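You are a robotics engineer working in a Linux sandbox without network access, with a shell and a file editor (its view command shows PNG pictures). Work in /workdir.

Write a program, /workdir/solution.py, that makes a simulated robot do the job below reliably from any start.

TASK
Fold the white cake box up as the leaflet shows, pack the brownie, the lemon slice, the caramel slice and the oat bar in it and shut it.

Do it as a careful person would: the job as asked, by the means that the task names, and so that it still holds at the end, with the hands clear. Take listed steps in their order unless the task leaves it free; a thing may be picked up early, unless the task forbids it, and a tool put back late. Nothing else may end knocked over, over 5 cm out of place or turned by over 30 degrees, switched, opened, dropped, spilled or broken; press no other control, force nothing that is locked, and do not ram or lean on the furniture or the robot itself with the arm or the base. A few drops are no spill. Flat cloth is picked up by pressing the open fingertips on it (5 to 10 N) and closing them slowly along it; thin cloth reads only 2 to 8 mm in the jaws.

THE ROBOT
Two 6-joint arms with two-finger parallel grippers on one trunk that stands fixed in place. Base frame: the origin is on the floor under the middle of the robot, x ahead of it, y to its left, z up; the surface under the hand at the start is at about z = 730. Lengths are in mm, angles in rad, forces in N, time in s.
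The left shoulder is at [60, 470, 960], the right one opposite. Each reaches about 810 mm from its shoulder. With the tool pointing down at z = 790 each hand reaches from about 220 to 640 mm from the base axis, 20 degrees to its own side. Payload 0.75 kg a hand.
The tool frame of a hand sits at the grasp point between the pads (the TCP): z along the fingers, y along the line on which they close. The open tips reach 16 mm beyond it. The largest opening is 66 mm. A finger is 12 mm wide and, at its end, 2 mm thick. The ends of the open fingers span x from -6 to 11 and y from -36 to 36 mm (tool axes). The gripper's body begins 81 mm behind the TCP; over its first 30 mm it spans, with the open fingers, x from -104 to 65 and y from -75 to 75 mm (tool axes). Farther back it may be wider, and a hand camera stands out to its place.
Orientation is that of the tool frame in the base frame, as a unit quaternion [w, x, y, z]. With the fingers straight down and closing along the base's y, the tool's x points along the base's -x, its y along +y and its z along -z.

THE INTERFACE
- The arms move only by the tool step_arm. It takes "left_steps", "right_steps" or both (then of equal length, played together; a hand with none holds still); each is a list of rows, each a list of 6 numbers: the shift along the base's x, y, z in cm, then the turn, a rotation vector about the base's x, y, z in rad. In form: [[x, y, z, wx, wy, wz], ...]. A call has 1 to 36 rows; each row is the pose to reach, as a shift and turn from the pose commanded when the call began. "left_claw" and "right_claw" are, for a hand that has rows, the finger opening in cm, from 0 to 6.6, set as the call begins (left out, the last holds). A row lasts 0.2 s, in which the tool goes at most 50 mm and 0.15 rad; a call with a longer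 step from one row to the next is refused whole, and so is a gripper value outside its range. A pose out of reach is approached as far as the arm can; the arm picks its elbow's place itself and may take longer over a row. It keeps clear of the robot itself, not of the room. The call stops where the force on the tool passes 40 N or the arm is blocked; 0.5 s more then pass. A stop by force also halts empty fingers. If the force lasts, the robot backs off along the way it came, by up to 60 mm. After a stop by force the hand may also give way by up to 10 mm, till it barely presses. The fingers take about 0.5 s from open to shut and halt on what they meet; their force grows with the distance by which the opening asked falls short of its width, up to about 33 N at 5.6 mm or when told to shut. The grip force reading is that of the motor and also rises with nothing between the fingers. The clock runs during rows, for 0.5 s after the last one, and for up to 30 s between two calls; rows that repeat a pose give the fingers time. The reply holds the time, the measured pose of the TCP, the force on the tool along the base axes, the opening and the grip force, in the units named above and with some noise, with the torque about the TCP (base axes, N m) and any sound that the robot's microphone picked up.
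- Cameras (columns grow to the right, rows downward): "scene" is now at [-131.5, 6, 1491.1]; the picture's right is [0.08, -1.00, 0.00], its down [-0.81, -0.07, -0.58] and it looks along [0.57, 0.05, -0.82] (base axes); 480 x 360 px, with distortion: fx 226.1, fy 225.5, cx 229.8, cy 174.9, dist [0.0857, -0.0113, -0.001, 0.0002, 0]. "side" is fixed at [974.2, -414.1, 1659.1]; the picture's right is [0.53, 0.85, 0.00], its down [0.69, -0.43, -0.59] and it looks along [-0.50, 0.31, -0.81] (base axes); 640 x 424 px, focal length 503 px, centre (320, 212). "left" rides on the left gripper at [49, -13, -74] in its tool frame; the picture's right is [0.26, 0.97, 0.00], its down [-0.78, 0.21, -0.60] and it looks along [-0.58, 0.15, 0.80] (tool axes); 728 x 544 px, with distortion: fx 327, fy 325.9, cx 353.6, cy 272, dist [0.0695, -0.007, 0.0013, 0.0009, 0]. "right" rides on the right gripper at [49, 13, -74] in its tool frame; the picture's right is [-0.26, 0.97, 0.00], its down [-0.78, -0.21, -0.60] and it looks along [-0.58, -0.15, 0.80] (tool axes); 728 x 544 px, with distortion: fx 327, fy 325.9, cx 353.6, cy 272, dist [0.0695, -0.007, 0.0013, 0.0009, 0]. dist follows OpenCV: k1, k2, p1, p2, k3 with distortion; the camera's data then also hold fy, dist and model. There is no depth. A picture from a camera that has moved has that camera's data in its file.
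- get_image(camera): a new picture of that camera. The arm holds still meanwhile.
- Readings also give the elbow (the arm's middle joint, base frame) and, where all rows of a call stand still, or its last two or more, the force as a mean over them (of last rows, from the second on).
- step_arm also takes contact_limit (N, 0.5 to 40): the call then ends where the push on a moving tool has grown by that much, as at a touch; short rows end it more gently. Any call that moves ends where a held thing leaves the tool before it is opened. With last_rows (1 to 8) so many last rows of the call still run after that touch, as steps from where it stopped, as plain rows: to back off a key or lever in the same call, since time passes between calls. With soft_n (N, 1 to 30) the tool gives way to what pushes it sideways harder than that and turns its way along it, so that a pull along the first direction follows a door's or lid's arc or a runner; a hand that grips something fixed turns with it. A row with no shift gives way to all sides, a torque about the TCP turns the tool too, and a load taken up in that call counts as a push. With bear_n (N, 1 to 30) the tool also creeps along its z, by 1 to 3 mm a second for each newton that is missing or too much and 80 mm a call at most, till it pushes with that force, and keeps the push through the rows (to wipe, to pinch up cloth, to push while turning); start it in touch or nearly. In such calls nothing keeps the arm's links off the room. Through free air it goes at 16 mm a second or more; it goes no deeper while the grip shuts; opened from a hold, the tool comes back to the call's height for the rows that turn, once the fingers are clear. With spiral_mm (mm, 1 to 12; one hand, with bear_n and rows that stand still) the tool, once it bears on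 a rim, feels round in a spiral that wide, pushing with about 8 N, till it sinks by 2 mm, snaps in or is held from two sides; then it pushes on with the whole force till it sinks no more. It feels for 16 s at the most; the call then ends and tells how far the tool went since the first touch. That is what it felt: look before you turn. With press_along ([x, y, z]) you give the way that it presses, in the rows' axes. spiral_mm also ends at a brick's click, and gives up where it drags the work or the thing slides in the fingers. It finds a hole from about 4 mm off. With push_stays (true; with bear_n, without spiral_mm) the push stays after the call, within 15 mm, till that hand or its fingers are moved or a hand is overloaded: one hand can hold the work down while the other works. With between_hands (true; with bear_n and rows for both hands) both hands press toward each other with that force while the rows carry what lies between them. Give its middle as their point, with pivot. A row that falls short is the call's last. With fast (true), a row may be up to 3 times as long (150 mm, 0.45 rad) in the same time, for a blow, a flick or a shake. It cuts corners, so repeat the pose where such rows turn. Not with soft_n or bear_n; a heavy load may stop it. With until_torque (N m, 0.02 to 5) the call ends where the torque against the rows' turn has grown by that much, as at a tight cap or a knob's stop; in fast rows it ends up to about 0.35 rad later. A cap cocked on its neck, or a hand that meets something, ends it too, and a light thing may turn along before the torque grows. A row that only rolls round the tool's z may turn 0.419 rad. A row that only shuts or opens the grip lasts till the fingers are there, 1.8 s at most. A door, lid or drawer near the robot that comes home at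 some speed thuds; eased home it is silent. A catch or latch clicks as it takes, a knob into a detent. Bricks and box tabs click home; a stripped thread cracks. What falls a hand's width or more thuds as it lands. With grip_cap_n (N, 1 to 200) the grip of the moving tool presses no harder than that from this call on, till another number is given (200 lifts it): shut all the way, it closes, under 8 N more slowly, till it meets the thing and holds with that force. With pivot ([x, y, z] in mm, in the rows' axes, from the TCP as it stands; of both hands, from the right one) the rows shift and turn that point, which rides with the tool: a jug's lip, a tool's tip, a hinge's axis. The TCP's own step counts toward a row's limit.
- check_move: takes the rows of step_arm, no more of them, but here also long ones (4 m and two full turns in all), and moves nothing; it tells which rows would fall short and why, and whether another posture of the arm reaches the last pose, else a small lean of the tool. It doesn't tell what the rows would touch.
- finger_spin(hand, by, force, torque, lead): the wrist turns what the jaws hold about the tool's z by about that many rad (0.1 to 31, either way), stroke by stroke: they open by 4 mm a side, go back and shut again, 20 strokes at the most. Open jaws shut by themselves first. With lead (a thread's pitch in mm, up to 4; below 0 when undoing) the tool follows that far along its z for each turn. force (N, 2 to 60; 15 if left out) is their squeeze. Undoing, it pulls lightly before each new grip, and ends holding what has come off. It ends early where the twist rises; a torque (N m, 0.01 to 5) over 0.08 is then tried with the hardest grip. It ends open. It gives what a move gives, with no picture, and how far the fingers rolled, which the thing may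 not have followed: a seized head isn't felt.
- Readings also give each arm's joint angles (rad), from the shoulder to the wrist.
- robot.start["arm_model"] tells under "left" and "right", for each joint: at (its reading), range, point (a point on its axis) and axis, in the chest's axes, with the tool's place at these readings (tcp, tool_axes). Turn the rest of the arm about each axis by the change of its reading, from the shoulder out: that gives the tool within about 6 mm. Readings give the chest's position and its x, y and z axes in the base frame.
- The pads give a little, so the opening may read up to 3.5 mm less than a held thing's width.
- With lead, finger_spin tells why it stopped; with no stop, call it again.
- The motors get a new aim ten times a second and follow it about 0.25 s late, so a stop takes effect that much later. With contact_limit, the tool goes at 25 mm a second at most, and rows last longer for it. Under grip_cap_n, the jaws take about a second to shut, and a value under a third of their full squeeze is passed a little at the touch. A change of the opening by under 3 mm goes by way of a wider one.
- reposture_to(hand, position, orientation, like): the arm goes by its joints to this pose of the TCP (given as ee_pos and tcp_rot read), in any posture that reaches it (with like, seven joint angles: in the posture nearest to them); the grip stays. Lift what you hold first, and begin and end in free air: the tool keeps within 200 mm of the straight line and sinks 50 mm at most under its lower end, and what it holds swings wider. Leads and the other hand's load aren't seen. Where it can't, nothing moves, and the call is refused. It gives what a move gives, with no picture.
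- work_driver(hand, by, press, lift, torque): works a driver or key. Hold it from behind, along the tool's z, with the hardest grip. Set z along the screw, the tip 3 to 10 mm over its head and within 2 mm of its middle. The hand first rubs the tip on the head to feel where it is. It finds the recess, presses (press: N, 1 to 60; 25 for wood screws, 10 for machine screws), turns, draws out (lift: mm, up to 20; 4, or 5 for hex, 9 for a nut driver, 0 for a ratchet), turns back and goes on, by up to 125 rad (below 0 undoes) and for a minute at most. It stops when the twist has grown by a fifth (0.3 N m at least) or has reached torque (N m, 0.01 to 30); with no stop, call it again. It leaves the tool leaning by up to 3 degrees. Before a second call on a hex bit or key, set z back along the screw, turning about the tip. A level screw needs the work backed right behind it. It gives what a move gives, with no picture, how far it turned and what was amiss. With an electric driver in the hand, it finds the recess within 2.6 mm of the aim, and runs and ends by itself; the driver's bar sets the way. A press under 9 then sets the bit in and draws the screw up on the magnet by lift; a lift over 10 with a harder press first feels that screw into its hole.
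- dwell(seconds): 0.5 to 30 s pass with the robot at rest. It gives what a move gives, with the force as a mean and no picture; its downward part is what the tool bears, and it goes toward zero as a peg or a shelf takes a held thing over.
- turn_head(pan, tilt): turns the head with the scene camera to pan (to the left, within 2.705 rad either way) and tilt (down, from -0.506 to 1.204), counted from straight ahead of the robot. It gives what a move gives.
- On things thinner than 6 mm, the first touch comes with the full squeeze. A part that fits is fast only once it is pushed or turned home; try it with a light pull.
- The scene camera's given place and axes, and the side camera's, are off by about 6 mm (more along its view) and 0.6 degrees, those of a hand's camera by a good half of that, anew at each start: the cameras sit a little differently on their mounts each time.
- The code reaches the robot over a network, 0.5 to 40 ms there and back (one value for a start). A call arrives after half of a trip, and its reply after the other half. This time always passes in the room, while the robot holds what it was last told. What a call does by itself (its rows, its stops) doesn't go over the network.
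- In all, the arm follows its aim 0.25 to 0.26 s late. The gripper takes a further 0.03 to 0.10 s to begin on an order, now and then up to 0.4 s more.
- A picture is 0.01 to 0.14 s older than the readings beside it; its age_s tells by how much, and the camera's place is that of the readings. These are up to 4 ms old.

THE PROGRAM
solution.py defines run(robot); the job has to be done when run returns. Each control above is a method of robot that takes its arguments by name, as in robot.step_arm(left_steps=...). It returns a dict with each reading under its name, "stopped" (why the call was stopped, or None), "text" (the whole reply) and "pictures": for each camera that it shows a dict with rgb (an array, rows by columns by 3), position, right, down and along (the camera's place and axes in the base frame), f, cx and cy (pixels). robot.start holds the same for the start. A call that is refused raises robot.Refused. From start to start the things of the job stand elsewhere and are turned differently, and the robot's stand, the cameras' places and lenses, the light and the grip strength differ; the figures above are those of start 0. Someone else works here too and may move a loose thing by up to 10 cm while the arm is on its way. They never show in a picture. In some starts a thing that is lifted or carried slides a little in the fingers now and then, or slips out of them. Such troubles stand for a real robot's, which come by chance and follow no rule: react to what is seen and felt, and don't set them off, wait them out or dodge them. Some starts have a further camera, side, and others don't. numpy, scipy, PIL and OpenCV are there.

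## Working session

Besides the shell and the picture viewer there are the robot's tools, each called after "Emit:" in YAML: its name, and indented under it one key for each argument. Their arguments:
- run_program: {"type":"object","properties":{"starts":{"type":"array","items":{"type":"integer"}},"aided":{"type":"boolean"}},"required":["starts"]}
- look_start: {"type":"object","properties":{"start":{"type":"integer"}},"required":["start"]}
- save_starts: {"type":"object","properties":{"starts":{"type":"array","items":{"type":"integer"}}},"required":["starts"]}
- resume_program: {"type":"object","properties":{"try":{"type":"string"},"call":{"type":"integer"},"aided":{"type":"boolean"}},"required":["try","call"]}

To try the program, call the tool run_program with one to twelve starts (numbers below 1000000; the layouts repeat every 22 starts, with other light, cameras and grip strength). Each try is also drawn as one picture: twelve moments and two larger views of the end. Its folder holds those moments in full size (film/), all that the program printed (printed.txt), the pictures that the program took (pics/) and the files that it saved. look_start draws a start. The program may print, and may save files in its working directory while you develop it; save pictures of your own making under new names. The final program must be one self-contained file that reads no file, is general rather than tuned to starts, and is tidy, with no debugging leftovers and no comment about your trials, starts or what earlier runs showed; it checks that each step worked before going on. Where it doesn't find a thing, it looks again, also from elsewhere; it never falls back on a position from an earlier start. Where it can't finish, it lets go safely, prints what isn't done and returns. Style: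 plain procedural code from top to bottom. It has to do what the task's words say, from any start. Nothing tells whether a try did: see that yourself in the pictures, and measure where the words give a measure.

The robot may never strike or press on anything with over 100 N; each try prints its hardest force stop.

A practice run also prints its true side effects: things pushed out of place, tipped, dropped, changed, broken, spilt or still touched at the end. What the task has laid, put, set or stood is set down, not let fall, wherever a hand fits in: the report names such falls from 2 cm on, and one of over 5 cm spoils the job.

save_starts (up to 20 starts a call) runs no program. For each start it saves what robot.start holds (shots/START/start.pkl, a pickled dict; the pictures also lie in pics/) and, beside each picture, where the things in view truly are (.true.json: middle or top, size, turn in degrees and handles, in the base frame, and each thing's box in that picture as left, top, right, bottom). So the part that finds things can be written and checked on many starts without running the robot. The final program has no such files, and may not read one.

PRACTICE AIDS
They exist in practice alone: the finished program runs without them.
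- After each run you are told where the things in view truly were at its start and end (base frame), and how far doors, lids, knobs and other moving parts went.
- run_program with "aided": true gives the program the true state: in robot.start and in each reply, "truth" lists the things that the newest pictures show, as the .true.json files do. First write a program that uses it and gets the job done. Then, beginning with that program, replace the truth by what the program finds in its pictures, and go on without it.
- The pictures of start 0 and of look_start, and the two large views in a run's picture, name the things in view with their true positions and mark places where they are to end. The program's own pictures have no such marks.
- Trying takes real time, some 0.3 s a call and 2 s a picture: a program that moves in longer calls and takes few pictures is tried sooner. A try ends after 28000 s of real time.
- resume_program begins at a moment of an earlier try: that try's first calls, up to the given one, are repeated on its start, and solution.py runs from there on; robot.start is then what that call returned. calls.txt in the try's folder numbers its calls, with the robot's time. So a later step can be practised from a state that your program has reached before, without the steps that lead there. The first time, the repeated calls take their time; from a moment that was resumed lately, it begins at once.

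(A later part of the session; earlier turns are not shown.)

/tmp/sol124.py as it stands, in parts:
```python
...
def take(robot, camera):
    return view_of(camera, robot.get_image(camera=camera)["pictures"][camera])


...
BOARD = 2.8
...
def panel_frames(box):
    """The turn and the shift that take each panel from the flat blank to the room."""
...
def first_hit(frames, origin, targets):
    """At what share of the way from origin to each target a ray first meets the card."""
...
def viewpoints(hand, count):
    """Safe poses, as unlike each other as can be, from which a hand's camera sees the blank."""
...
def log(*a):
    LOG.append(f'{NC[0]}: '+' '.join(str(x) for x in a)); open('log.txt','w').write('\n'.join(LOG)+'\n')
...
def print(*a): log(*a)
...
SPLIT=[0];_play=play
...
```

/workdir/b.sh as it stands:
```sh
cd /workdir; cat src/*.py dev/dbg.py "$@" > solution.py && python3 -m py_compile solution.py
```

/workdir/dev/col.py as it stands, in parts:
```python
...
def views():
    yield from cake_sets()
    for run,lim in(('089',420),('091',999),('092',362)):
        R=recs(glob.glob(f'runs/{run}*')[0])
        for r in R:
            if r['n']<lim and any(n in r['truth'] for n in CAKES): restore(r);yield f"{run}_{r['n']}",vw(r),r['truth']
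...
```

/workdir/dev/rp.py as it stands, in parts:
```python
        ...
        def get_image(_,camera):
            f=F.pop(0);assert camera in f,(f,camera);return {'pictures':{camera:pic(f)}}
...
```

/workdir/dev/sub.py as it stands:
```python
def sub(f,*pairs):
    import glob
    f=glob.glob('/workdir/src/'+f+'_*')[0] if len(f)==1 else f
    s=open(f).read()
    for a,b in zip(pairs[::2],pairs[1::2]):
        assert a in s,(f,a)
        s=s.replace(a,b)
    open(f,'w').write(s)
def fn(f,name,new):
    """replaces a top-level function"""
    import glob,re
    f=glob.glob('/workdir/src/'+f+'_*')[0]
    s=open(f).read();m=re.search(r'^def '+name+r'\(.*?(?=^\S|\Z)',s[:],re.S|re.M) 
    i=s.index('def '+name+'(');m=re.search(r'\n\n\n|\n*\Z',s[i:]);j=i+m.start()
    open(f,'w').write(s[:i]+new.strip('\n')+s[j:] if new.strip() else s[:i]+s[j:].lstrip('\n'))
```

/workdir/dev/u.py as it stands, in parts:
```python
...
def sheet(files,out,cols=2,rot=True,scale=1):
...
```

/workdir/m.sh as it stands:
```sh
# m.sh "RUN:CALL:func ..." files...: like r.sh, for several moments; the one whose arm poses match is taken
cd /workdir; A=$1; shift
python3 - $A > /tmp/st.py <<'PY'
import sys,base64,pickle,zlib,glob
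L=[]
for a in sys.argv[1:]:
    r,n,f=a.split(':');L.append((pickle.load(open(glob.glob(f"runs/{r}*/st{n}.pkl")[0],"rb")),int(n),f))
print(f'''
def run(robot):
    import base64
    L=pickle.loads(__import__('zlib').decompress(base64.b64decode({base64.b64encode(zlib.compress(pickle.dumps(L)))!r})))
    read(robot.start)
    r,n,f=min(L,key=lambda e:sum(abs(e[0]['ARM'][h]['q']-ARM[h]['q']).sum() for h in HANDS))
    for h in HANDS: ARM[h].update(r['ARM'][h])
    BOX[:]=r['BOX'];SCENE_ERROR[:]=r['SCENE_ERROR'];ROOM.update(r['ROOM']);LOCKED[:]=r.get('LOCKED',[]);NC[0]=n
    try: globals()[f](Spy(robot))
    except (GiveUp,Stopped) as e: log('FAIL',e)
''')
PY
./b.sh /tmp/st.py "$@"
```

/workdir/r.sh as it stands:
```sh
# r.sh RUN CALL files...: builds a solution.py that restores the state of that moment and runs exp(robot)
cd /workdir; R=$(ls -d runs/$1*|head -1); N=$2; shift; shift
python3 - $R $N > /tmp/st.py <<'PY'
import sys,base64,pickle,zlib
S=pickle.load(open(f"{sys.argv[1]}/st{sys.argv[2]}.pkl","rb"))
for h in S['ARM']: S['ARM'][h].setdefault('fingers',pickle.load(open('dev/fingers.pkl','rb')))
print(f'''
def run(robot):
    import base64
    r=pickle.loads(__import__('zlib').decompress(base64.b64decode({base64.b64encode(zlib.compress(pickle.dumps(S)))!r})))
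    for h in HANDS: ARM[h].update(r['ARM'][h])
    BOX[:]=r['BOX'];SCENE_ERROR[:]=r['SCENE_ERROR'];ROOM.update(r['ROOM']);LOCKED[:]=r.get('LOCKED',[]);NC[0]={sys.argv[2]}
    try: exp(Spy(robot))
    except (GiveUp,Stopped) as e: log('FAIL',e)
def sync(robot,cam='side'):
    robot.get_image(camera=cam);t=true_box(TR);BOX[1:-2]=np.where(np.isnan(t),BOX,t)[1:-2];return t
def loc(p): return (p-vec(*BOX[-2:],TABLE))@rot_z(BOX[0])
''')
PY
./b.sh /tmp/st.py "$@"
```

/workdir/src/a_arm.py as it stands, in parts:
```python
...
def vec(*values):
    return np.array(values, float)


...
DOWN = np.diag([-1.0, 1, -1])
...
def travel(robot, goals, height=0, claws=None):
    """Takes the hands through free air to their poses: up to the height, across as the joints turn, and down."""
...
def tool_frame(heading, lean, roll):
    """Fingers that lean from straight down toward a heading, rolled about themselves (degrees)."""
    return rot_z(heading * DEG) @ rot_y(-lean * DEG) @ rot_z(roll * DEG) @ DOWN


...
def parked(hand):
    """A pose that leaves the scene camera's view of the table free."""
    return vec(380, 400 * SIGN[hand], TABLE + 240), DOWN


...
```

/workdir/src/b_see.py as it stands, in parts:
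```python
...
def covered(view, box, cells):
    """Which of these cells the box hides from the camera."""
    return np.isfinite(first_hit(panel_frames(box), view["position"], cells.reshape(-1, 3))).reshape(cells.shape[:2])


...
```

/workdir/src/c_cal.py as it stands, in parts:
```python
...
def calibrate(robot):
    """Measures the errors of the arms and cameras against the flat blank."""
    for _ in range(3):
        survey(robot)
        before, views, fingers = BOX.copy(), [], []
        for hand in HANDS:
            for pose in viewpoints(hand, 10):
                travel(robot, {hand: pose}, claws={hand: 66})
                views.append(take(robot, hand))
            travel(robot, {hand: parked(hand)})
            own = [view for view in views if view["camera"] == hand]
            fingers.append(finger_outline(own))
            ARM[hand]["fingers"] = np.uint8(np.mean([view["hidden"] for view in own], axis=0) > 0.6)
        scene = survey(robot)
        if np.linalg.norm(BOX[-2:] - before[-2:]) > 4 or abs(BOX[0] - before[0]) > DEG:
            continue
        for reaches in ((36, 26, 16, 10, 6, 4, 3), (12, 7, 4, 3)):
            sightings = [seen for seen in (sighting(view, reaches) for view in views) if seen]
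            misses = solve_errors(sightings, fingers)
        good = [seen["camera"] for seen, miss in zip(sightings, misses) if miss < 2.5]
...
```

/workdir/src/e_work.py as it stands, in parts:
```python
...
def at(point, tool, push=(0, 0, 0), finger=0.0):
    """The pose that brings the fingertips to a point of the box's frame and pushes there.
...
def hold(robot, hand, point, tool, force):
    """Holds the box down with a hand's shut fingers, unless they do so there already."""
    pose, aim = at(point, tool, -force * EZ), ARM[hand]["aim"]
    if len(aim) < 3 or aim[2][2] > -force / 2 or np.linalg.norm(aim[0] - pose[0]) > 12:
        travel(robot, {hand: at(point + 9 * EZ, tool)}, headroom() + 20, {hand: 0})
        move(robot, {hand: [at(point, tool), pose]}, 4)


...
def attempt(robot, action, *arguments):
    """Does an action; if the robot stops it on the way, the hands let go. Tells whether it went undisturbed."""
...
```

```bash
cd /workdir && cat src/a_arm.py src/e_work.py; cat dev/dbg.py
```

```text
"""Fold the cake box, pack the four cakes in it and shut it.

Lengths are in mm and angles in rad. A hand's pose is the point midway between the
ends of its fingers together with the rotation matrix of its tool frame.
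"""
import itertools
import re

import cv2
import numpy as np
from scipy.ndimage import gaussian_filter, map_coordinates
from scipy.spatial.transform import Rotation

DEG = np.pi / 180
EX, EY, EZ = np.eye(3)
HANDS = ("left", "right")
SIGN = {"left": 1.0, "right": -1.0}
TABLE = 730.0


class GiveUp(Exception):
    """A step could not be finished."""


class Stopped(Exception):
    """The robot cut a move short."""


def vec(*values):
    return np.array(values, float)


def unit(v):
    return v / np.linalg.norm(v)


def wrap(angle):
    return (angle + np.pi) % (2 * np.pi) - np.pi


def rot(vector):
    return cv2.Rodrigues(np.asarray(vector, float))[0]


def rotvec(matrix):
    return Rotation.from_matrix(matrix).as_rotvec()


def rot_y(angle):
    c, s = np.cos(angle), np.sin(angle)
    return np.array([[c, 0, s], [0, 1, 0], [-s, 0, c]])


def rot_z(angle):
    c, s = np.cos(angle), np.sin(angle)
    return np.array([[c, -s, 0], [s, c, 0], [0, 0, 1]])


# ---------------------------------------------------------------- the arms

SHOULDER = {hand: vec(60, 470 * SIGN[hand], 960) for hand in HANDS}
UPPER_ARM = vec(59.55, 0, 300)
FOREARM = 300.0
WRIST_TO_TCP = 200.0
TIP = vec(4, 0, 16)
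STIFFNESS = vec(80, 230, 230, 30, 60, 15)
DOWN = np.diag([-1.0, 1, -1])

# Corners of the hand, from the fingertips in the tool's axes.
HAND_CORNERS = np.array([(x, way * y, z) for way in (1, -1) for x, y, z in (
    (0, 36, 0), (0, 75, -97), (62, 40, -77), (-108, 25, -97), (-108, 25, -150), (0, 50, -250))], float)

# Per arm: its readings, the pose last aimed at and the one commanded for it, and how far the
# true joints (offset) and the camera (mount) are from the read ones.
ARM = {hand: {"offset": np.zeros(6), "mount": np.zeros(6)} for hand in HANDS}
SOUNDS = []


def forward(hand, q):
    """The pose of a hand at the joint angles q."""
    upper = rot_z(q[0]) @ rot_y(q[1])
    fore = upper @ rot_y(q[2])
    tool = fore @ rot_z(q[3]) @ rot_y(q[4]) @ rot_z(q[5])
    wrist = SHOULDER[hand] + upper @ UPPER_ARM + fore[:, 2] * FOREARM
    return wrist + tool @ (TIP + EZ * WRIST_TO_TCP), tool


def inverse(hand, point, tool):
    """The joint angles for a pose, with the elbow up and the wrist bent down."""
    wrist = point - tool @ (TIP + EZ * WRIST_TO_TCP) - SHOULDER[hand]
    upper, crook = np.linalg.norm(UPPER_ARM), np.arctan2(UPPER_ARM[0], UPPER_ARM[2])
    bend = np.arccos(np.clip((wrist @ wrist - upper**2 - FOREARM**2) / (2 * upper * FOREARM), -1, 1))
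    heading = np.arctan2(wrist[1], wrist[0])
    lean = (np.arctan2(np.hypot(wrist[0], wrist[1]), wrist[2])
            - np.arctan2(FOREARM * np.sin(bend), upper + FOREARM * np.cos(bend)))
    m = (rot_z(heading) @ rot_y(lean + bend)).T @ tool
    return vec(heading, lean - crook, bend + crook, np.arctan2(m[1, 2], m[0, 2]),
               np.arccos(np.clip(m[2, 2], -1, 1)), np.arctan2(m[2, 1], -m[2, 0]))


def slack(q):
    """How far the joints sag beyond their command, and the half width of their dead band."""
    fore = rot_y(q[1] + q[2])
    wrist = fore @ rot_z(q[3])
    along = (wrist @ rot_y(q[4]))[:, 2]
    moment = vec(-along[1], along[0], 0)
    sag = vec(0, 0.987 * np.sin(q[1] + 0.196) + 0.55 * fore[0, 2] + 0.05 * along[0],
              0.527 * fore[0, 2] + 0.2 * along[0], 0.6 * moment @ fore[:, 2],
              0.3 * moment @ wrist[:, 1] + 0.05, 0)
    band = vec(0.233, 0.231 + 0.431 * sag[1], 0.487, 0.11, 0.11, 0.37)
    return sag * DEG, band * DEG


def read(reply):
    """Takes the readings of a reply over."""
    for hand in HANDS:
        w, x, y, z = reply[hand + "_tcp_rot"]
        tool = Rotation.from_quat([x, y, z, w]).as_matrix()
        ARM[hand]["q"] = inverse(hand, reply[hand + "_ee_pos"] + tool @ TIP, tool)
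        ARM[hand]["width"] = reply[hand + "_width"]
        ARM[hand]["force"] = np.array(reply[hand + "_wrist_force"])
        ARM[hand]["torque"] = np.array(reply[hand + "_torque"])
    SOUNDS.extend(line for line in reply["text"].splitlines() if "heard" in line)


def pose_of(hand):
    """Where a hand truly is."""
    return forward(hand, ARM[hand]["q"] + ARM[hand]["offset"])


def jacobian(hand, q):
    """How far the fingertips go (m) and turn (rad) for each rad of each joint."""
    point, tool = forward(hand, q)
    moved = [forward(hand, q + step) for step in np.eye(6) * 1e-5]
    return np.array([np.r_[(p - point) / 1000, rotvec(r @ tool.T)] for p, r in moved]).T * 1e5


def commands_for(hand, poses):
    """The poses to command so that the hand, for all its sag and friction, follows the given ones.

    A third item in a pose is the force with which the fingertips are to push there.
    """
    arm = ARM[hand]
    sag, band = slack(arm["q"])
    lead = np.clip(wrap(inverse(hand, *arm["command"]) + sag - arm["q"]) / band, -1, 1)
    last = arm["q"]
    commands = []
    for pose in poses:
        q = inverse(hand, *pose[:2]) - arm["offset"]
        sag, band = slack(q)
        lead = np.clip(lead + wrap(q - last) / (0.12 * band + 0.02 * DEG), -1, 1)
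        strain = jacobian(hand, q).T @ pose[2] / STIFFNESS if len(pose) > 2 else 0
        commands.append(forward(hand, q - sag + lead * band + strain))
        last = q
    return commands


def rows_between(starts, goals, step, turn):
    """Evenly spaced poses of each hand from its start to its goal."""
    rows = 1 + int(max(max(np.linalg.norm(goals[hand][0] - starts[hand][0]) / step,
                           np.linalg.norm(rotvec(goals[hand][1] @ starts[hand][1].T)) / turn) for hand in goals))
    return [{hand: between(starts[hand], goals[hand], (row + 1) / rows) for hand in goals} for row in range(rows)]


def halted(hands):
    """Notes that a stop has put these hands' commands about where they stood."""
    for hand in hands:
        ARM[hand]["command"] = forward(hand, ARM[hand]["q"] - 0.6 * slack(ARM[hand]["q"])[0])
        ARM[hand]["aim"] = pose_of(hand)
        ARM[hand]["unsure"] = True


def play(robot, paths, claws=None, carrying=False, **options):
    """Takes the hands through their poses, one pose a row; claws are openings in mm.

    Unless carrying, the move goes on if something slips from the fingers, as card does when it is stroked.
    """
    goals = [dict(zip(paths, poses)) for poses in zip(*(commands_for(hand, paths[hand]) for hand in paths))]
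    openings = {hand + "_claw": claws[hand] / 10 for hand in paths if hand in (claws or {})}
    aims = {hand: paths[hand][-1] if hand in paths else ARM[hand]["aim"] for hand in HANDS}
    while goals:
        hands = list(goals[0])
        rows = [{hand: ARM[hand]["command"] for hand in hands}]
        for goal in goals:
            rows += rows_between(rows[-1], goal, 45, 0.14)
        rows, goals, steps = rows[1:37], rows[37:], {}
        for hand in hands:
            point, tool = ARM[hand]["command"]
            steps[hand + "_steps"] = [np.r_[(p - r @ TIP - point + tool @ TIP) / 10, rotvec(r @ tool.T)].tolist()
                                      for p, r, _ in (row[hand] for row in rows)]
        reply = robot.step_arm(**steps, **openings, **options)
        read(reply)
        openings, stop = {}, reply["stopped"] or ""
        for hand in hands:
            ARM[hand]["command"], ARM[hand]["aim"] = rows[-1][hand][:2], aims[hand]
        if "left the tool" in stop and not carrying:
            goals = [{hand: goal.get(hand, ARM[hand]["command"]) for hand in HANDS}
                     for goal in rows[int(re.search(r"\d+", stop).group()) - 1:] + goals]
            halted(HANDS)
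        elif stop or "out of reach" in reply["text"]:
            halted([hand for hand in HANDS if stop or hand + " hand out of reach" in reply["text"]])
            raise Stopped(stop or "out of reach")


def between(a, b, share):
    pushes = [pose[2] if len(pose) > 2 else np.zeros(6) for pose in (a, b)]
    return (a[0] + (b[0] - a[0]) * share, rot(rotvec(b[1] @ a[1].T) * share) @ a[1],
            pushes[0] + (pushes[1] - pushes[0]) * share)


def move(robot, ways, step=25.0, claws=None, **options):
    """Takes the hands through their waypoints in lockstep, by at most step mm a row."""
    paths = {hand: [] for hand in ways}
    last = {hand: ARM[hand]["aim"] for hand in ways}
    for index in range(max(len(way) for way in ways.values())):
        goal = {hand: way[min(index, len(way) - 1)] for hand, way in ways.items()}
        rows = 1 + int(max(max(np.linalg.norm(goal[hand][0] - last[hand][0]) / step,
                               np.linalg.norm(rotvec(goal[hand][1] @ last[hand][1].T)) / 0.09)
                           for hand in ways))
        for hand in ways:
            paths[hand] += [between(last[hand], goal[hand], (row + 1) / rows) for row in range(rows)]
        last = goal
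    play(robot, paths, claws, **options)


def raised(pose, height):
    """The pose, lifted if need be to this height over the table."""
    return vec(*pose[0][:2], max(pose[0][2], TABLE + height)), pose[1]


def travel(robot, goals, height=0, claws=None):
    """Takes the hands through free air to their poses: up to the height, across as the joints turn, and down."""
    ways = {}
    for hand, goal in goals.items():
        start, end = raised(ARM[hand]["aim"], height), raised(goal, height)
        joints = np.linspace(inverse(hand, *start), inverse(hand, *end), 6)[1:-1]
        heights = np.linspace(start[0][2], end[0][2], 6)[1:-1] - TABLE
        across = [raised(forward(hand, q), z) for q, z in zip(joints, heights)]
        ways[hand] = [ARM[hand]["aim"][:2], start] + across + [end, goal, goal]
    move(robot, ways, 35, claws)


def tool_frame(heading, lean, roll):
    """Fingers that lean from straight down toward a heading, rolled about themselves (degrees)."""
    return rot_z(heading * DEG) @ rot_y(-lean * DEG) @ rot_z(roll * DEG) @ DOWN


def stretch(hand, point, tool):
    """How far the wrist is from the shoulder at a pose."""
    return np.linalg.norm(point - tool @ (TIP + EZ * WRIST_TO_TCP) - SHOULDER[hand])


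def parked(hand):
    """A pose that leaves the scene camera's view of the table free."""
    return vec(380, 400 * SIGN[hand], TABLE + 240), DOWN


def reset_arms(robot):
    """Sends the arms to their parked poses by their joints, after which their commanded poses are known."""
    for hand in HANDS:
        point, tool = parked(hand)
        x, y, z, w = Rotation.from_matrix(tool).as_quat()
        joints = np.insert(inverse(hand, point, tool) * np.where((1, 0, 0, 1, 0, 1), -SIGN[hand], 1), 2, 0)
        read(robot.reposture_to(hand=hand, position=(point - tool @ TIP).tolist(), orientation=[w, x, y, z],
                                like=joints.tolist()))
        ARM[hand].update(command=(point, tool), aim=pose_of(hand), unsure=False)

# ---------------------------------------------------------------- working at the box

def angle(name):
    """A panel's angle as last seen, in degrees."""
    return BOX[INDEX[name]] / DEG


def expect(angles):
    """Sets the angles (degrees) that panels should have now; the next look starts from them."""
    BOX[[INDEX[name] for name in angles]] = vec(*angles.values()) * DEG


def pointing(along, across):
    """The tool frame whose fingers point along one direction and close along the other."""
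    z = unit(along)
    y = unit(across - z * (across @ z))
    return np.column_stack([np.cross(y, z), y, z])


def slanted(toward_x, toward_y, across):
    """Fingers that slant from straight down by these degrees toward x and y."""
    return pointing(vec(np.tan(toward_x * DEG), np.tan(toward_y * DEG), -1), across)


def at(point, tool, push=(0, 0, 0), finger=0.0):
    """The pose that brings the fingertips to a point of the box's frame and pushes there.

    With finger, it is the one fingertip that far along the tool's y that does so.
    """
    turn = rot_z(BOX[0])
    lever, push = turn @ tool @ EY * finger, turn @ push
    return vec(*BOX[-2:], TABLE) + turn @ point - lever, turn @ tool, np.r_[push, np.cross(lever, push) / 1000]


def headroom():
    """A height at which the fingertips pass over the box."""
    return max(placed(panel_frames(BOX), EDGE_OWNER, EDGE_POINT)[:, 2].max() - TABLE + 25, 60)


def aside():
    """Where the left hand waits while the right one works alone."""
    return at((0, 350, 140), slanted(0, -15, EY))


def hold(robot, hand, point, tool, force):
    """Holds the box down with a hand's shut fingers, unless they do so there already."""
    pose, aim = at(point, tool, -force * EZ), ARM[hand]["aim"]
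    if len(aim) < 3 or aim[2][2] > -force / 2 or np.linalg.norm(aim[0] - pose[0]) > 12:
        travel(robot, {hand: at(point + 9 * EZ, tool)}, headroom() + 20, {hand: 0})
        move(robot, {hand: [at(point, tool), pose]}, 4)


def rise(robot, height, hands=HANDS):
    move(robot, {hand: [ARM[hand]["aim"][:2], raised(ARM[hand]["aim"], height)] for hand in hands})


def let_go(robot):
    """Opens jaws that have something between them, draws both hands up out of the work and parks them."""
    claws = {hand: 66 for hand in HANDS if ARM[hand]["width"] > 1}
    for hand in HANDS * 2:
        point, tool = pose_of(hand)
        try:
            move(robot, {hand: [ARM[hand]["aim"][:2]] * 2}, claws=claws)
            move(robot, {hand: [ARM[hand]["aim"][:2]]}, grip_cap_n=200)
            if np.linalg.norm(point - parked(hand)[0]) > 40:
                move(robot, {hand: [(point + 14 * EZ, tool), (point + 14 * EZ - 50 * tool[:, 2], tool)]}, 15)
                travel(robot, {hand: parked(hand)}, headroom() + 40)
        except (Stopped, robot.Refused):
            continue
    try:
        reset_arms(robot)
    except robot.Refused:
        halted(HANDS)


def attempt(robot, action, *arguments):
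    """Does an action; if the robot stops it on the way, the hands let go. Tells whether it went undisturbed."""
    try:
        action(robot, *arguments)
        if not any(ARM[hand]["unsure"] for hand in HANDS):
            return True
    except (Stopped, robot.Refused):
        pass
    let_go(robot)
    return False


def believe(views, guesses, moved):
    """Takes over the box's state from the views, if they show the box and the moved panels well."""
    box, doubt, seen = track(views, guesses, moved)
    shown, due = support(seen, box, ALL_PANELS)
    if (shown < max(0.52 * due, 20) or max(doubt[-2:]) > 1.5
            or any(np.dot(support(seen, box, family([name])), (1, -0.4)) < -2 for name in moved)):
        return False
    BOX[:] = box
    return True


def look_round(robot, moved):
    """Finds the box anew: first with the scene camera, then from three sides with the hands."""
    height = 270 if "lid" in moved or "back" in moved else max(headroom() + 20, 130)
    for _ in range(2):
        travel(robot, {hand: parked(hand) for hand in HANDS}, height)
        views, before = [take(robot, "scene")], BOX.copy()
        found = find_box(views[0], BOX, BOX[0] + np.arange(-45, 46, 5) * DEG)
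        if found is not None:
            BOX[:] = found
        for hand, point, tool in (("right", (0, -250), slanted(0, 10, -EX)), ("right", (0, -90), slanted(0, 5, -EX)),
                                  ("left", (-50, 160), slanted(5, -20, EX))):
            travel(robot, {hand: at((*point, height), tool)}, claws={hand: 66})
            views.append(take(robot, hand))
            travel(robot, {hand: raised(parked(hand), height)})
        if believe(views, [before, BOX], moved):
            return
    raise GiveUp("the box can't be made out")


def look(robot, hand, pose, moved):
    """Looks at the box from a pose, and from elsewhere if that doesn't show it well."""
    travel(robot, {hand: pose}, pose[0][2] - TABLE, {hand: 66})
    if not believe([take(robot, hand)], [BOX], moved):
        look_round(robot, moved)


def lane():
    """The y at which the blank, with its front wall flat, lies clear of the tray."""
    return np.clip(ROOM["tray"][:, 1].min() - 220, -175, -150)


def place_for(side):
    """Where the box has to lie (x, y, turn) for the hands to reach a side wall past the robot's body and the leaflet."""
    return vec(np.clip(ROOM["depth"] - 170, 400, 416) - 36 * (side == "far"), lane(), 0)


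def beside_tray():
    """Where the box is packed."""
    return vec(380, np.clip(ROOM["tray"][:, 1].min() - 112, -62, -47), 0)


def lies_at(place, within):
    return np.linalg.norm(BOX[-2:] - place[:2]) < within and abs(BOX[0] - place[2]) < within / 200


def pressing(hand, spot, height, push=(0, 0, 0)):
    """A pose for shut fingers on or over a spot of the blank, leaning as far as the arm's reach asks.

    Near its shoulder the arm is stiff, and the push is eased.
    """
    point = at((*spot, height), DOWN)[0]
    away = (point - SHOULDER[hand])[:2]
    lean = np.arcsin(np.clip((np.linalg.norm(away) - 520) / 216, 0, 0.68)) / DEG
    share = np.interp(np.linalg.norm(away), (300, 450), (0.55, 1))
    return point, tool_frame(np.arctan2(*away[::-1]) / DEG, lean, 80 * SIGN[hand]), np.r_[push, 0, 0, 0] * share


def drag_blank(robot, place):
    """Slides the flat blank with the fingertips of both hands, first away from the tray and the leaflet."""
    spots = {hand: (np.clip(330 - at((0, y, 0), DOWN)[0][0], -30, 50), y) for hand, y in zip(HANDS, (120, -170))}
    travel(robot, {hand: pressing(hand, spots[hand], 12) for hand in HANDS}, 90, {hand: 0 for hand in HANDS})
    move(robot, {hand: [pressing(hand, spots[hand], 2), pressing(hand, spots[hand], 2, -8 * EZ)] for hand in HANDS}, 5)
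    start = BOX[[-2, -1, 0]]
    corner = np.r_[np.minimum(start, place)[:2], (start[2] + place[2]) / 2]
    ways = {hand: [ARM[hand]["aim"]] for hand in HANDS}
    for stage in (corner, place):
        BOX[[-2, -1, 0]] = stage
        for hand in HANDS:
            onward = pressing(hand, spots[hand], 2)[0] - ways[hand][-1][0]
            if np.linalg.norm(onward) > 3:
                ways[hand].append(pressing(hand, spots[hand], 2, 3.5 * unit(onward) - 8 * EZ))
    move(robot, {hand: ways[hand] + ways[hand][-1:] * (5 - len(ways[hand])) for hand in HANDS}, 8)
    move(robot, {hand: [pressing(hand, spots[hand], height) for height in (2, 70)] for hand in HANDS}, 12)


def carry_box(robot, place):
    """Slides the box by its far wall."""
    def grip(height):
        return at((101.6, -35, height), slanted(0, 18, -EX))

    travel(robot, {"right": grip(70), "left": aside()}, headroom(), {"right": 44})
    move(robot, {"right": [grip(28)]}, 12)
    move(robot, {"right": [grip(28)] * 5}, claws={"right": 0}, grip_cap_n=20)
    BOX[[-2, -1, 0]] = place
    move(robot, {"right": [grip(28)] * 2}, 8)
    move(robot, {"right": [grip(28)] * 3 + [grip(70)]}, 15, {"right": 30}, grip_cap_n=200)


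def bring_box(robot, place, within):
    """Brings the box to a place (x, y, turn), unless it is that near to it already."""
    for _ in range(5):
        if lies_at(place, within):
            return
        attempt(robot, carry_box if angle("far wall") > 70 else drag_blank, place)
        look(robot, "right", at((0, -90, headroom() + 20), slanted(0, 0, -EX)), {})
        within += 2
    raise GiveUp("the box can't be slid to where the hands can work on it")


import pickle,time
np.set_printoptions(precision=1,suppress=True,linewidth=200)
LOG=[];TR={};ALLT={};REC=[];NC=[0];WATCH=[''];TRACE=[]
def log(*a):
    LOG.append(f'{NC[0]}: '+' '.join(str(x) for x in a)); open('log.txt','w').write('\n'.join(LOG)+'\n')
TN={'front':'front wall','top':'wall top','inner':'inner wall','back':'back wall','lid':'lid','flap':'lid flap'}
for a,b in(('near','right'),('far','left')): TN.update({a+' wall':b+' side',a+' front ear':b+' front ear',a+' back ear':b+' back ear',a+' wing':b+' lid wing'})
SHORT='th F T I B L Fl Sn Efn Ebn Wn Sf Eff Ebf Wf x y'.split()
def true_box(T):
    b=np.full(len(BOX),np.nan)
    for k,n in TN.items():
        if 'white cake box '+n in T: b[INDEX[k]]=T['white cake box '+n]['now']*DEG
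    t=T.get('white cake box')
    if t: b[0]=wrap((t['yaw']+180)*DEG);b[-2:]=t['centre'][:2]
    return b
def state(): return dict(ARM={h:dict(ARM[h]) for h in HANDS},BOX=BOX.copy(),SCENE_ERROR=SCENE_ERROR.copy(),ROOM=dict(ROOM),LOCKED=list(LOCKED))
class Spy:
    def __init__(s,r): s.r=r;s.start=r.start;s.Refused=r.Refused
    def __getattr__(s,n):
        def f(**k):
            NC[0]+=1
            try: r=getattr(s.r,n)(**k)
            except s.Refused as e: log('REFUSED',n,str(e)[:200]);raise
            if r.get('stopped'): log('STOP',r['stopped'][:150])
            for l in r['text'].splitlines():
                if 'heard' in l or 'reach' in l: log(l[:200])
            if n=='get_image':
                TR.clear();TR.update({t['name']:t for t in r.get('truth',[])})
                ALLT.update(TR)
                REC.append(dict(state(),n=NC[0],cam=k['camera'],truth=dict(TR),pic={a:b for a,b in r['pictures'][k['camera']].items() if a!='rgb'}));pickle.dump(REC,open('rec.pkl','wb'))
            if TRACE and n in('step_arm','dwell'):
                read(r);log('     ',*[f"{h[0]} {pose_of(h)[0]-(0,0,730)} w{r[h+'_width']:.1f} g{r[h+'_grip_force']:.1f} F{ARM[h]['force']} z{pose_of(h)[1][:2,2]/DEG}" for h in TRACE])
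            if WATCH[0] and n=='step_arm':
                t={t['name']:t for t in s.r.get_image(camera='side' if 'side' in s.start['pictures'] else 'scene')['truth']};NC[0]+=1
                log('   ',' '.join(f'{a}{x:.0f}' for a,x in zip(SHORT,true_box(t)/np.r_[np.full(15,DEG),1,1]) if a in WATCH[0].split() and x==x),*[f"{h[0]}:w{r[h+'_width']:.0f}" for h in HANDS if h+'_steps' in k])
            return r
        return f
def fmt(b,ref=None):
    v=np.r_[b[:-2]/DEG,b[-2:]]
    if ref is None: return ' '.join(f'{k}={x:.0f}' for k,x in zip(SHORT,v))
    return ' '.join(f'{k}{x:+.0f}' for k,x in zip(SHORT,v-np.r_[ref[:-2]/DEG,ref[-2:]]) if abs(x)>2.5)
_believe=believe
def believe(views,guess,moved):
    t=time.time();REC[-1].update(moved=moved,nv=len(views),guess=[g.copy() for g in guess]);pickle.dump(REC,open('rec.pkl','wb'))
    ok=_believe(views,guess,moved);T={}
    for r in REC[-len(views):]: T.update(r['truth'])
    tb=true_box(T);log('  see' if ok else '  UNSEEN',fmt(BOX),'| err',fmt(BOX,tb))
    if CHEAT and T:
        bad=abs(tb-BOX)>np.r_[np.full(len(PANELS),6*DEG),7,7];BOX[bad]=tb[bad];return True
    return ok
def loc(p): return (p-vec(*BOX[-2:],TABLE))@rot_z(BOX[0])
def st(): log('      ',loc(pose_of('left')[0]),ARM['left']['force'],loc(pose_of('right')[0]),ARM['right']['force'])
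CHEAT=0
_attempt=attempt
def attempt(robot,action,*a):
    log(action.__name__,*[x for x in a if isinstance(x,(str,list))]);pickle.dump(state(),open(f'st{NC[0]}.pkl','wb'))
    return _attempt(robot,action,*a)
_run=run
def print(*a): log(*a)
def run(robot): _run(Spy(robot))
_find_cake=find_cake
def find_cake(view,name,near,radius,enough):
    p=_find_cake(view,name,near,radius,enough);t=TR.get(name)
    if t and radius!=90:
        d=np.linalg.norm(vec(*t['centre'][:2])-near[:2])
        if p is None and d<radius: log('  MISSED',name,t['centre'],t['tilt'],radius)
        if p is not None:
            e=np.r_[p[:2]-t['centre'][:2],(p[2]/DEG-t['yaw']+90)%180-90]
            if abs(e[:2]).max()>(25 if view['camera']=='scene' else 9) or abs(e[2])>7 and view['camera']!='scene': log('  cake err',name,e,radius)
    return p
_cg=choose_grasp
def choose_grasp(*a):
    r=_cg(*a)
    if TRACE: log('  grasp',r[0][0]/DEG,r[0][1:],r[1],round(r[2],1),loc(vec(*r[3])))
    return r
SPLIT=[0];_play=play
def play(robot,paths,claws=None,**k):
    n=len(list(paths.values())[0])
    if not SPLIT[0] or n<=SPLIT[-1]: return _play(robot,paths,claws,**k)
    for i in range(0,n,SPLIT[0]): _play(robot,{h:p[i:i+SPLIT[0]] for h,p in paths.items()},claws if i==0 else None,**k)
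```

```bash
cd /workdir && sed -n '/^27[0-9]/,$p' runs/184_start332/log.txt | cut -c1-200 | head -30; ls runs/184_start332 | head -80 | tr '\n' ' '; ls runs/184_start332/film
```

```text
277:   see th=2 F=90 T=86 I=94 B=1 L=0 Fl=0 Sn=88 Efn=90 Ebn=85 Wn=91 Sf=89 Eff=90 Ebf=85 Wf=22 x=408 y=-54 | err T-4 I+4 Wf+3 x+4 y+5
277: hold left
277: sweep far wing
283:   see th=0 F=90 T=86 I=94 B=1 L=-0 Fl=0 Sn=88 Efn=90 Ebn=85 Wn=91 Sf=87 Eff=90 Ebf=84 Wf=100 x=407 y=-57 | err T-4 I+4 x+5 y+3
285:   see th=1 F=90 T=86 I=94 B=-1 L=1 Fl=-1 Sn=88 Efn=90 Ebn=85 Wn=91 Sf=87 Eff=90 Ebf=84 Wf=100 x=405 y=-54 | err T-4 I+4 x+3 y+6
285: hold left
285: prise flap
295:   see th=1 F=90 T=86 I=94 B=-1 L=1 Fl=-1 Sn=88 Efn=90 Ebn=85 Wn=91 Sf=87 Eff=90 Ebf=84 Wf=100 x=406 y=-54 | err T-3 I+4 x+4 y+6
295: hold left
295: prise flap
305:   see th=1 F=90 T=86 I=94 B=-2 L=2 Fl=-1 Sn=88 Efn=90 Ebn=85 Wn=91 Sf=87 Eff=90 Ebf=84 Wf=100 x=406 y=-54 | err T-3 I+4 x+3 y+6
305: hold left
305: prise flap
315:   see th=1 F=90 T=86 I=94 B=-2 L=2 Fl=-1 Sn=88 Efn=90 Ebn=85 Wn=91 Sf=87 Eff=90 Ebf=84 Wf=100 x=406 y=-54 | err T-3 I+4 x+3 y+6
315: hold left
315: prise flap
325:   see th=1 F=90 T=86 I=94 B=-2 L=2 Fl=-1 Sn=88 Efn=90 Ebn=85 Wn=91 Sf=87 Eff=90 Ebf=84 Wf=100 x=406 y=-54 | err T-3 I+4 x+3 y+6
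325: hold left
325: prise flap
335:   see th=1 F=90 T=86 I=94 B=-2 L=2 Fl=-1 Sn=88 Efn=90 Ebn=85 Wn=91 Sf=87 Eff=90 Ebf=84 Wf=100 x=406 y=-54 | err T-3 I+4 x+3 y+6
335: hold left
335: prise flap
345:   see th=1 F=90 T=86 I=94 B=-2 L=2 Fl=-1 Sn=88 Efn=90 Ebn=85 Wn=91 Sf=87 Eff=90 Ebf=84 Wf=100 x=406 y=-53 | err T-3 I+3 x+3 y+7
345: hold left
345: prise flap
355:   see th=1 F=90 T=86 I=94 B=-2 L=2 Fl=-1 Sn=88 Efn=90 Ebn=85 Wn=91 Sf=87 Eff=90 Ebf=84 Wf=100 x=406 y=-53 | err T-3 I+3 x+3 y+7
355: hold left
355: prise flap
365:   see th=1 F=90 T=86 I=94 B=-2 L=2 Fl=-1 Sn=88 Efn=90 Ebn=85 Wn=91 Sf=87 Eff=90 Ebf=84 Wf=100 x=407 y=-53 | err T-3 I+3 x+4 y+7
365: hold left
calls.txt film film.png log.txt pics printed.txt rec.pkl solution.py st103.pkl st115.pkl st127.pkl st134.pkl st146.pkl st158.pkl st159.pkl st170.pkl st180.pkl st187.pkl st2.pkl st201.pkl st208.pkl st230.pkl st236.pkl st238.pkl st247.pkl st249.pkl st259.pkl st267.pkl st277.pkl st285.pkl st295.pkl st305.pkl st315.pkl st325.pkl st335.pkl st345.pkl st355.pkl st365.pkl st375.pkl st385.pkl st395.pkl st405.pkl st415.pkl st425.pkl st435.pkl st48.pkl st56.pkl st58.pkl st68.pkl st75.pkl st84.pkl st86.pkl st96.pkl 00_0s.png
01_46s.png
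02_94s.png
03_131s.png
04_192s.png
05_268s.png
06_420s.png
07_591s.png
08_750s.png
09_887s.png
10_1037s.png
11_1183s.png
```

```bash
cd /workdir && python3 - <<'E'
import sys;sys.path.insert(0,'dev')
from sub import *
sub('b','''    return np.isfinite(first_hit(panel_frames(box), view["position"], cells.reshape(-1, 3))).reshape(cells.shape[:2])''',
'''    frames = panel_frames(box)
    return np.isfinite([first_hit(frames, view["position"], row) for row in cells])''')
sub('c','''            for pose in viewpoints(hand, 10):
                travel(robot, {hand: pose}, claws={hand: 66})
                views.append(take(robot, hand))
            travel(robot, {hand: parked(hand)})
            own = [view for view in views if view["camera"] == hand]
''','''            own = []
            for pose in viewpoints(hand, 10):
                travel(robot, {hand: pose}, claws={hand: 66})
                own.append(take(robot, hand))
            travel(robot, {hand: parked(hand)})
            views += [dict(view, rgb=None, grey=None) for view in own]
''')
E
time python3 /tmp/mem.py
cat > /tmp/exp.py <<'E'
def t1(robot):
    TRACE.append('right')
    hold(robot,'left',vec(-20, -55, BOARD), tool_frame(-70, 38, 90), 18)
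    log('flap crease',at((0,-301.3,0),DOWN)[0],'edge',at((0,-344.5,0),DOWN)[0])
    global move
    _m=move
    def move(robot,*a,**k):
        _m(robot,*a,**k);robot.get_image(camera='right')
    SPLIT[:]=[8,14]
    attempt(robot,prise,'flap',0,0)
E
./m.sh "184_start332:285:t1" /tmp/exp.py; grep -n "^28[3-7] " runs/184_start332/calls.txt
```

```text
import 97.875
find_box 127 118
find_tray 131 125
free_depth 131 125
finger_outline 235 221
finger_outline 277 277
find_box 277 277
find_tray 277 277
free_depth 277 277
solve_errors 277 277
solve_errors 277 277
find_box 277 277
find_tray 278 278
free_depth 278 278
277.8359375
283:283 798.5 s get_image
284:284 804.8 s step_arm
285:285 804.9 s get_image
286:286 808.1 s step_arm
287:287 809.6 s step_arm
real	0m13.710s
user	0m13.600s
sys	0m0.292s
```

Emit:
resume_program:
  try: "184_start332"
  call: 285
  aided: true

```text
start 332: the program ran to its end; ended at 833 s after 35 calls; force stops 1, the hardest at 41 N; side effects: none; picture: runs/185_start332/film.png
truly, at the start (base frame, mm): white cake box middle [279.0, -75.0, 731.0], turned 172.0 degrees; brownie middle [284.0, 217.0, 746.0], turned -106.0 degrees; white cake box inside top [279.0, -76.0, 733.0], turned 172.0 degrees; lemon slice middle [354.0, 201.0, 744.0], turned -111.0 degrees; caramel slice middle [423.0, 180.0, 745.0], turned -113.0 degrees; oat bar middle [489.0, 151.0, 745.0], turned -107.0 degrees; small steel tray middle [387.0, 187.0, 735.0], turned -109.0 degrees; chimney biscuit middle [418.0, 428.0, 766.0], turned -90.0 degrees; white cake box left side middle [405.0, -91.0, 731.0], turned to 0.0 degrees (shut 90.0, open 0.0); white cake box front wall middle [294.0, 37.0, 731.0], turned to -0.0 degrees (shut 90.0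, open 0.0); white cake box left front ear middle [420.0, 20.0, 731.0], turned to -0.0 degrees (shut 90.0, open 0.0); white cake box wall top middle [297.0, 65.0, 731.0], turned to -0.0 degrees (shut 90.0, open 0.0); forked tree biscuit middle [466.0, 428.0, 776.0], turned -90.0 degrees; white cake box inner wall middle [301.0, 93.0, 731.0], turned to -0.0 degrees (shut 90.0, open 0.0); forked tree biscuit middle [514.0, 428.0, 776.0], turned -90.0 degrees; white cake box back wall middle [264.0, -186.0, 731.0], turned to -0.0 degrees (shut 90.0, open 0.0)
truly, at the end (base frame, mm): white cake box middle [402.0, -57.0, 731.0], turned -180.0 degrees; brownie middle [284.0, 217.0, 746.0], turned -106.0 degrees; white cake box inside top [402.0, -58.0, 733.0], turned -180.0 degrees; lemon slice middle [354.0, 201.0, 744.0], turned -111.0 degrees; caramel slice middle [423.0, 180.0, 745.0], turned -113.0 degrees; oat bar middle [489.0, 151.0, 745.0], turned -107.0 degrees; chimney biscuit middle [418.0, 428.0, 766.0], turned -90.0 degrees; forked tree biscuit middle [466.0, 428.0, 776.0], turned -90.0 degrees; forked tree biscuit middle [514.0, 428.0, 776.0], turned -90.0 degrees; snowman biscuit middle [466.0, 513.0, 775.0], turned -90.0 degrees; fence biscuit middle [418.0, 513.0, 760.0], turned -90.0 degrees; white cake box lid flap middle [403.0, -378.0, 732.0], turned to 0.2 degrees (shut 90.0, open 0.0); white cake box right lid wing middle [306.0, -279.0, 751.0], turned to 91.1 degrees (shut 90.0, open 0.0); pointed tree biscuit middle [514.0, 513.0, 781.0], turned -90.0 degrees; white cake box lid middle [403.0, -276.0, 732.0], turned to -0.0 degrees (shut 90.0, open 0.0); white cake box left lid wing middle [496.0, -279.0, 751.0], turned to 100.3 degrees (shut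 90.0, open 0.0)
truly, parts that move: white cake box left side turns from 90 (shut) to 0 (open) degrees: 0 at the start, 0 to 149.5 on the way, 89.3 at the end; white cake box front wall turns from 90 (shut) to 0 (open) degrees: -0 at the start, -0.2 to 90.5 on the way, 89.4 at the end; white cake box left front ear turns from 90 (shut) to 0 (open) degrees: -0 at the start, -32.7 to 150.4 on the way, 89.6 at the end; white cake box wall top turns from 90 (shut) to 0 (open) degrees: -0 at the start, -0.3 to 91 on the way, 89.4 at the end; white cake box inner wall turns from 90 (shut) to 0 (open) degrees: -0 at the start, -0 to 134.1 on the way, 89.8 at the end; white cake box back wall turns from 90 (shut) to 0 (open) degrees: -0 at the start, -1.6 to 0.5 on the way, 0 at the end; white cake box left lid wing turns from 90 (shut) to 0 (open) degrees: 0 at the start, 0 to 168.4 on the way, 100.3 at the end; white cake box lid flap turns from 90 (shut) to 0 (open) degrees: 0 at the start, 0 to 0.6 on the way, 0.2 at the end
```

```bash
cd /workdir && cat runs/185_start332/log.txt; ls runs/185_start332/pics | tail -30 | grep png | tr '\n' ' '; cat dev/u.py; grep -c STOP runs/184_start332/log.txt
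```

```text
285: flap crease [ 408.5 -355.   730. ] edge [ 408.9 -398.2  730. ]
285: prise flap
286:       r [ 407.9 -380.     7.6] w52.9 g0.2 F[1.  0.1 3.1] z[-0.2  3.3]
288:       r [ 407.5 -380.5    2.2] w52.9 g0.0 F[-5.5 -0.2 29.6] z[-0.2  3.2]
290:       r [ 408.3 -382.     1.9] w49.1 g11.1 F[-7.4 -9.3 32.4] z[-0.5  2.9]
292: STOP stopped in row 2 (right hand): the force on the tool passed its limit at 41 N (the readings are from after the stop); the commanded pose is now the me
292:       r [ 407.9 -378.9    2.6] w44.1 g0.1 F[2.7 0.7 4.2] z[-0.7  0.9]
293:       r [ 407.9 -378.7    2.5] w44.1 g0.0 F[1.8 0.  4.4] z[-0.7  1.1]
295:       r [ 407.9 -378.7    2.5] w44.1 g0.1 F[1.9 0.5 4.4] z[-0.7  1.1]
297:       r [ 408.  -378.8    2.6] w44.1 g0.0 F[1.8 0.  4.5] z[-0.5  1.2]
299:       r [ 408.  -378.8    2.6] w44.3 g0.0 F[1.3 0.5 3.9] z[-0.5  1.2]
300:       r [ 408.  -378.7    2.7] w44.3 g0.0 F[0.3 1.1 3.2] z[-0.4  1.2]
301:       r [ 408.  -378.7    2.7] w44.3 g0.1 F[0.6 0.6 1.9] z[-0.4  1.2]
303:       r [ 408.8 -378.9    3.3] w66.1 g0.0 F[-4.7 -2.3  1.6] z[-0.5  1.1]
305:       r [ 409.3 -378.7    3.3] w66.1 g0.1 F[-0.5 -0.9  1.6] z[-0.4  1.1]
307:       r [ 409.  -379.3   67.7] w66.1 g0.1 F[-0.6 -0.4 -4.3] z[0.2 1.4]
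309:       r [ 379.9 -398.9  240.9] w66.1 g0.0 F[ 0.5  0.9 -4.5] z[0.3 0.3]
311:       r [ 380.1 -398.9  241.1] w66.1 g0.1 F[-0.2 -0.1 -3.9] z[0.3 0.3]
313:       r [ 380.2 -398.9  241.3] w66.1 g0.1 F[-0.3  0.1 -4.1] z[0.4 0.3]
315:       r [ 380.1 -399.8  240.8] w66.1 g0.0 F[-5.4 -1.9 -2.7] z[0.3 0.2]
317:       r [ 380.6 -399.7  240. ] w66.1 g0.0 F[-5.2 -1.4 -3.8] z[0.2 0.1]
334_right.png 336_right.png 339_right.png 342_right.png 344_right.png 346_right.png 350_right.png 352_right.png 354_right.png 356_right.png 358_right.png 360_right.png 362_right.png 364_right.png 366_right.png import numpy as np, json, cv2, glob, pickle
from PIL import Image, ImageOps
def load(f):
    c=json.load(open(f[:-4]+'.json')); c={k:(np.array(v) if isinstance(v,list) else v) for k,v in c.items()}
    c['rgb']=np.array(Image.open(f).convert('RGB')); return c
def proj(c,P):
    R=np.array([c['right'],c['down'],c['along']]); q=(np.asarray(P,float)-c['position'])@R.T
    x=q[...,0]/q[...,2]; y=q[...,1]/q[...,2]
    k1,k2,p1,p2,k3=c.get('dist',np.zeros(5)); r=x*x+y*y; g=1+k1*r+k2*r*r+k3*r**3
    return np.stack([c['f']*(x*g+2*p1*x*y+p2*(r+2*x*x))+c['cx'],c.get('fy',c['f'])*(y*g+p1*(r+2*y*y)+2*p2*x*y)+c['cy']],-1)
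def sheet(files,out,cols=2,rot=True,scale=1):
    ims=[]
    for f in files:
        im=Image.open(f).convert('RGB') if isinstance(f,str) else Image.fromarray(f)
        a=np.array(im).astype(float); a=np.clip(a*235/np.percentile(a,99.5),0,255).astype(np.uint8)
        if rot and isinstance(f,str) and ('left' in f or 'right' in f): a=a[::-1,::-1]
        a=cv2.resize(a,(int(728*scale),int(544*scale)),interpolation=cv2.INTER_AREA if a.shape[1]>728*scale else cv2.INTER_CUBIC)
        if isinstance(f,str): cv2.putText(a,f.split('/')[-1][:-4],(4,16),0,.5,(255,255,0),1)
        ims.append(a)
    while len(ims)%cols: ims.append(ims[0]*0)
    Image.fromarray(np.vstack([np.hstack(ims[i:i+cols]) for i in range(0,len(ims),cols)])).save(out)
0
```

```bash
cd /workdir && ls runs/185_start332/pics | grep png | tr '\n' ' '; python3 - <<'E'
import sys;sys.path.insert(0,'dev')
from u import *
F=[f for f in sorted(glob.glob('runs/185_start332/pics/*right.png')) if '/000' not in f]
print(F[:6])
sheet(F[-18:-14],'/tmp/a.png')
E
```

```text
332_right.png 334_right.png 336_right.png 339_right.png 342_right.png 344_right.png 346_right.png 350_right.png 352_right.png 354_right.png 356_right.png 358_right.png 360_right.png 362_right.png 364_right.png 366_right.png ['runs/185_start332/pics/332_right.png', 'runs/185_start332/pics/334_right.png', 'runs/185_start332/pics/336_right.png', 'runs/185_start332/pics/339_right.png', 'runs/185_start332/pics/342_right.png', 'runs/185_start332/pics/344_right.png']
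```

View /tmp/a.png

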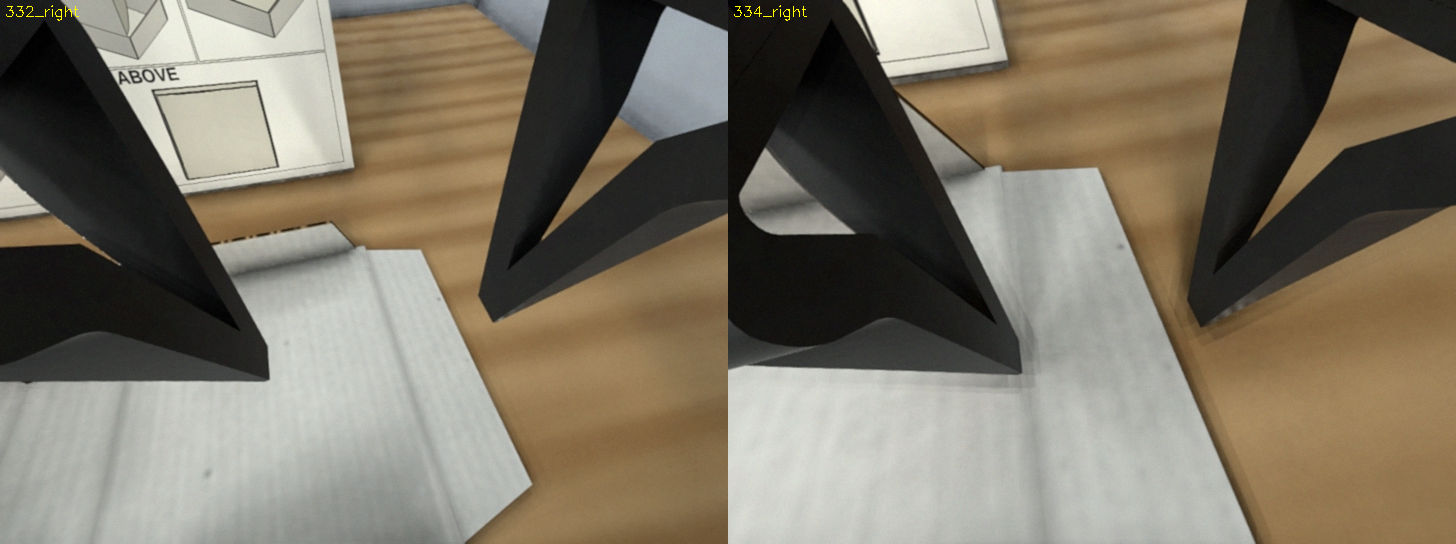

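```bash
cd /workdir && python3 - <<'E'
import sys;sys.path.insert(0,'dev')
from u import *
F=[f for f in sorted(glob.glob('runs/185_start332/pics/*right.png')) if '/000' not in f]
sheet(F[2:6],'/tmp/a.png')
E
```

```text
(no output)
```

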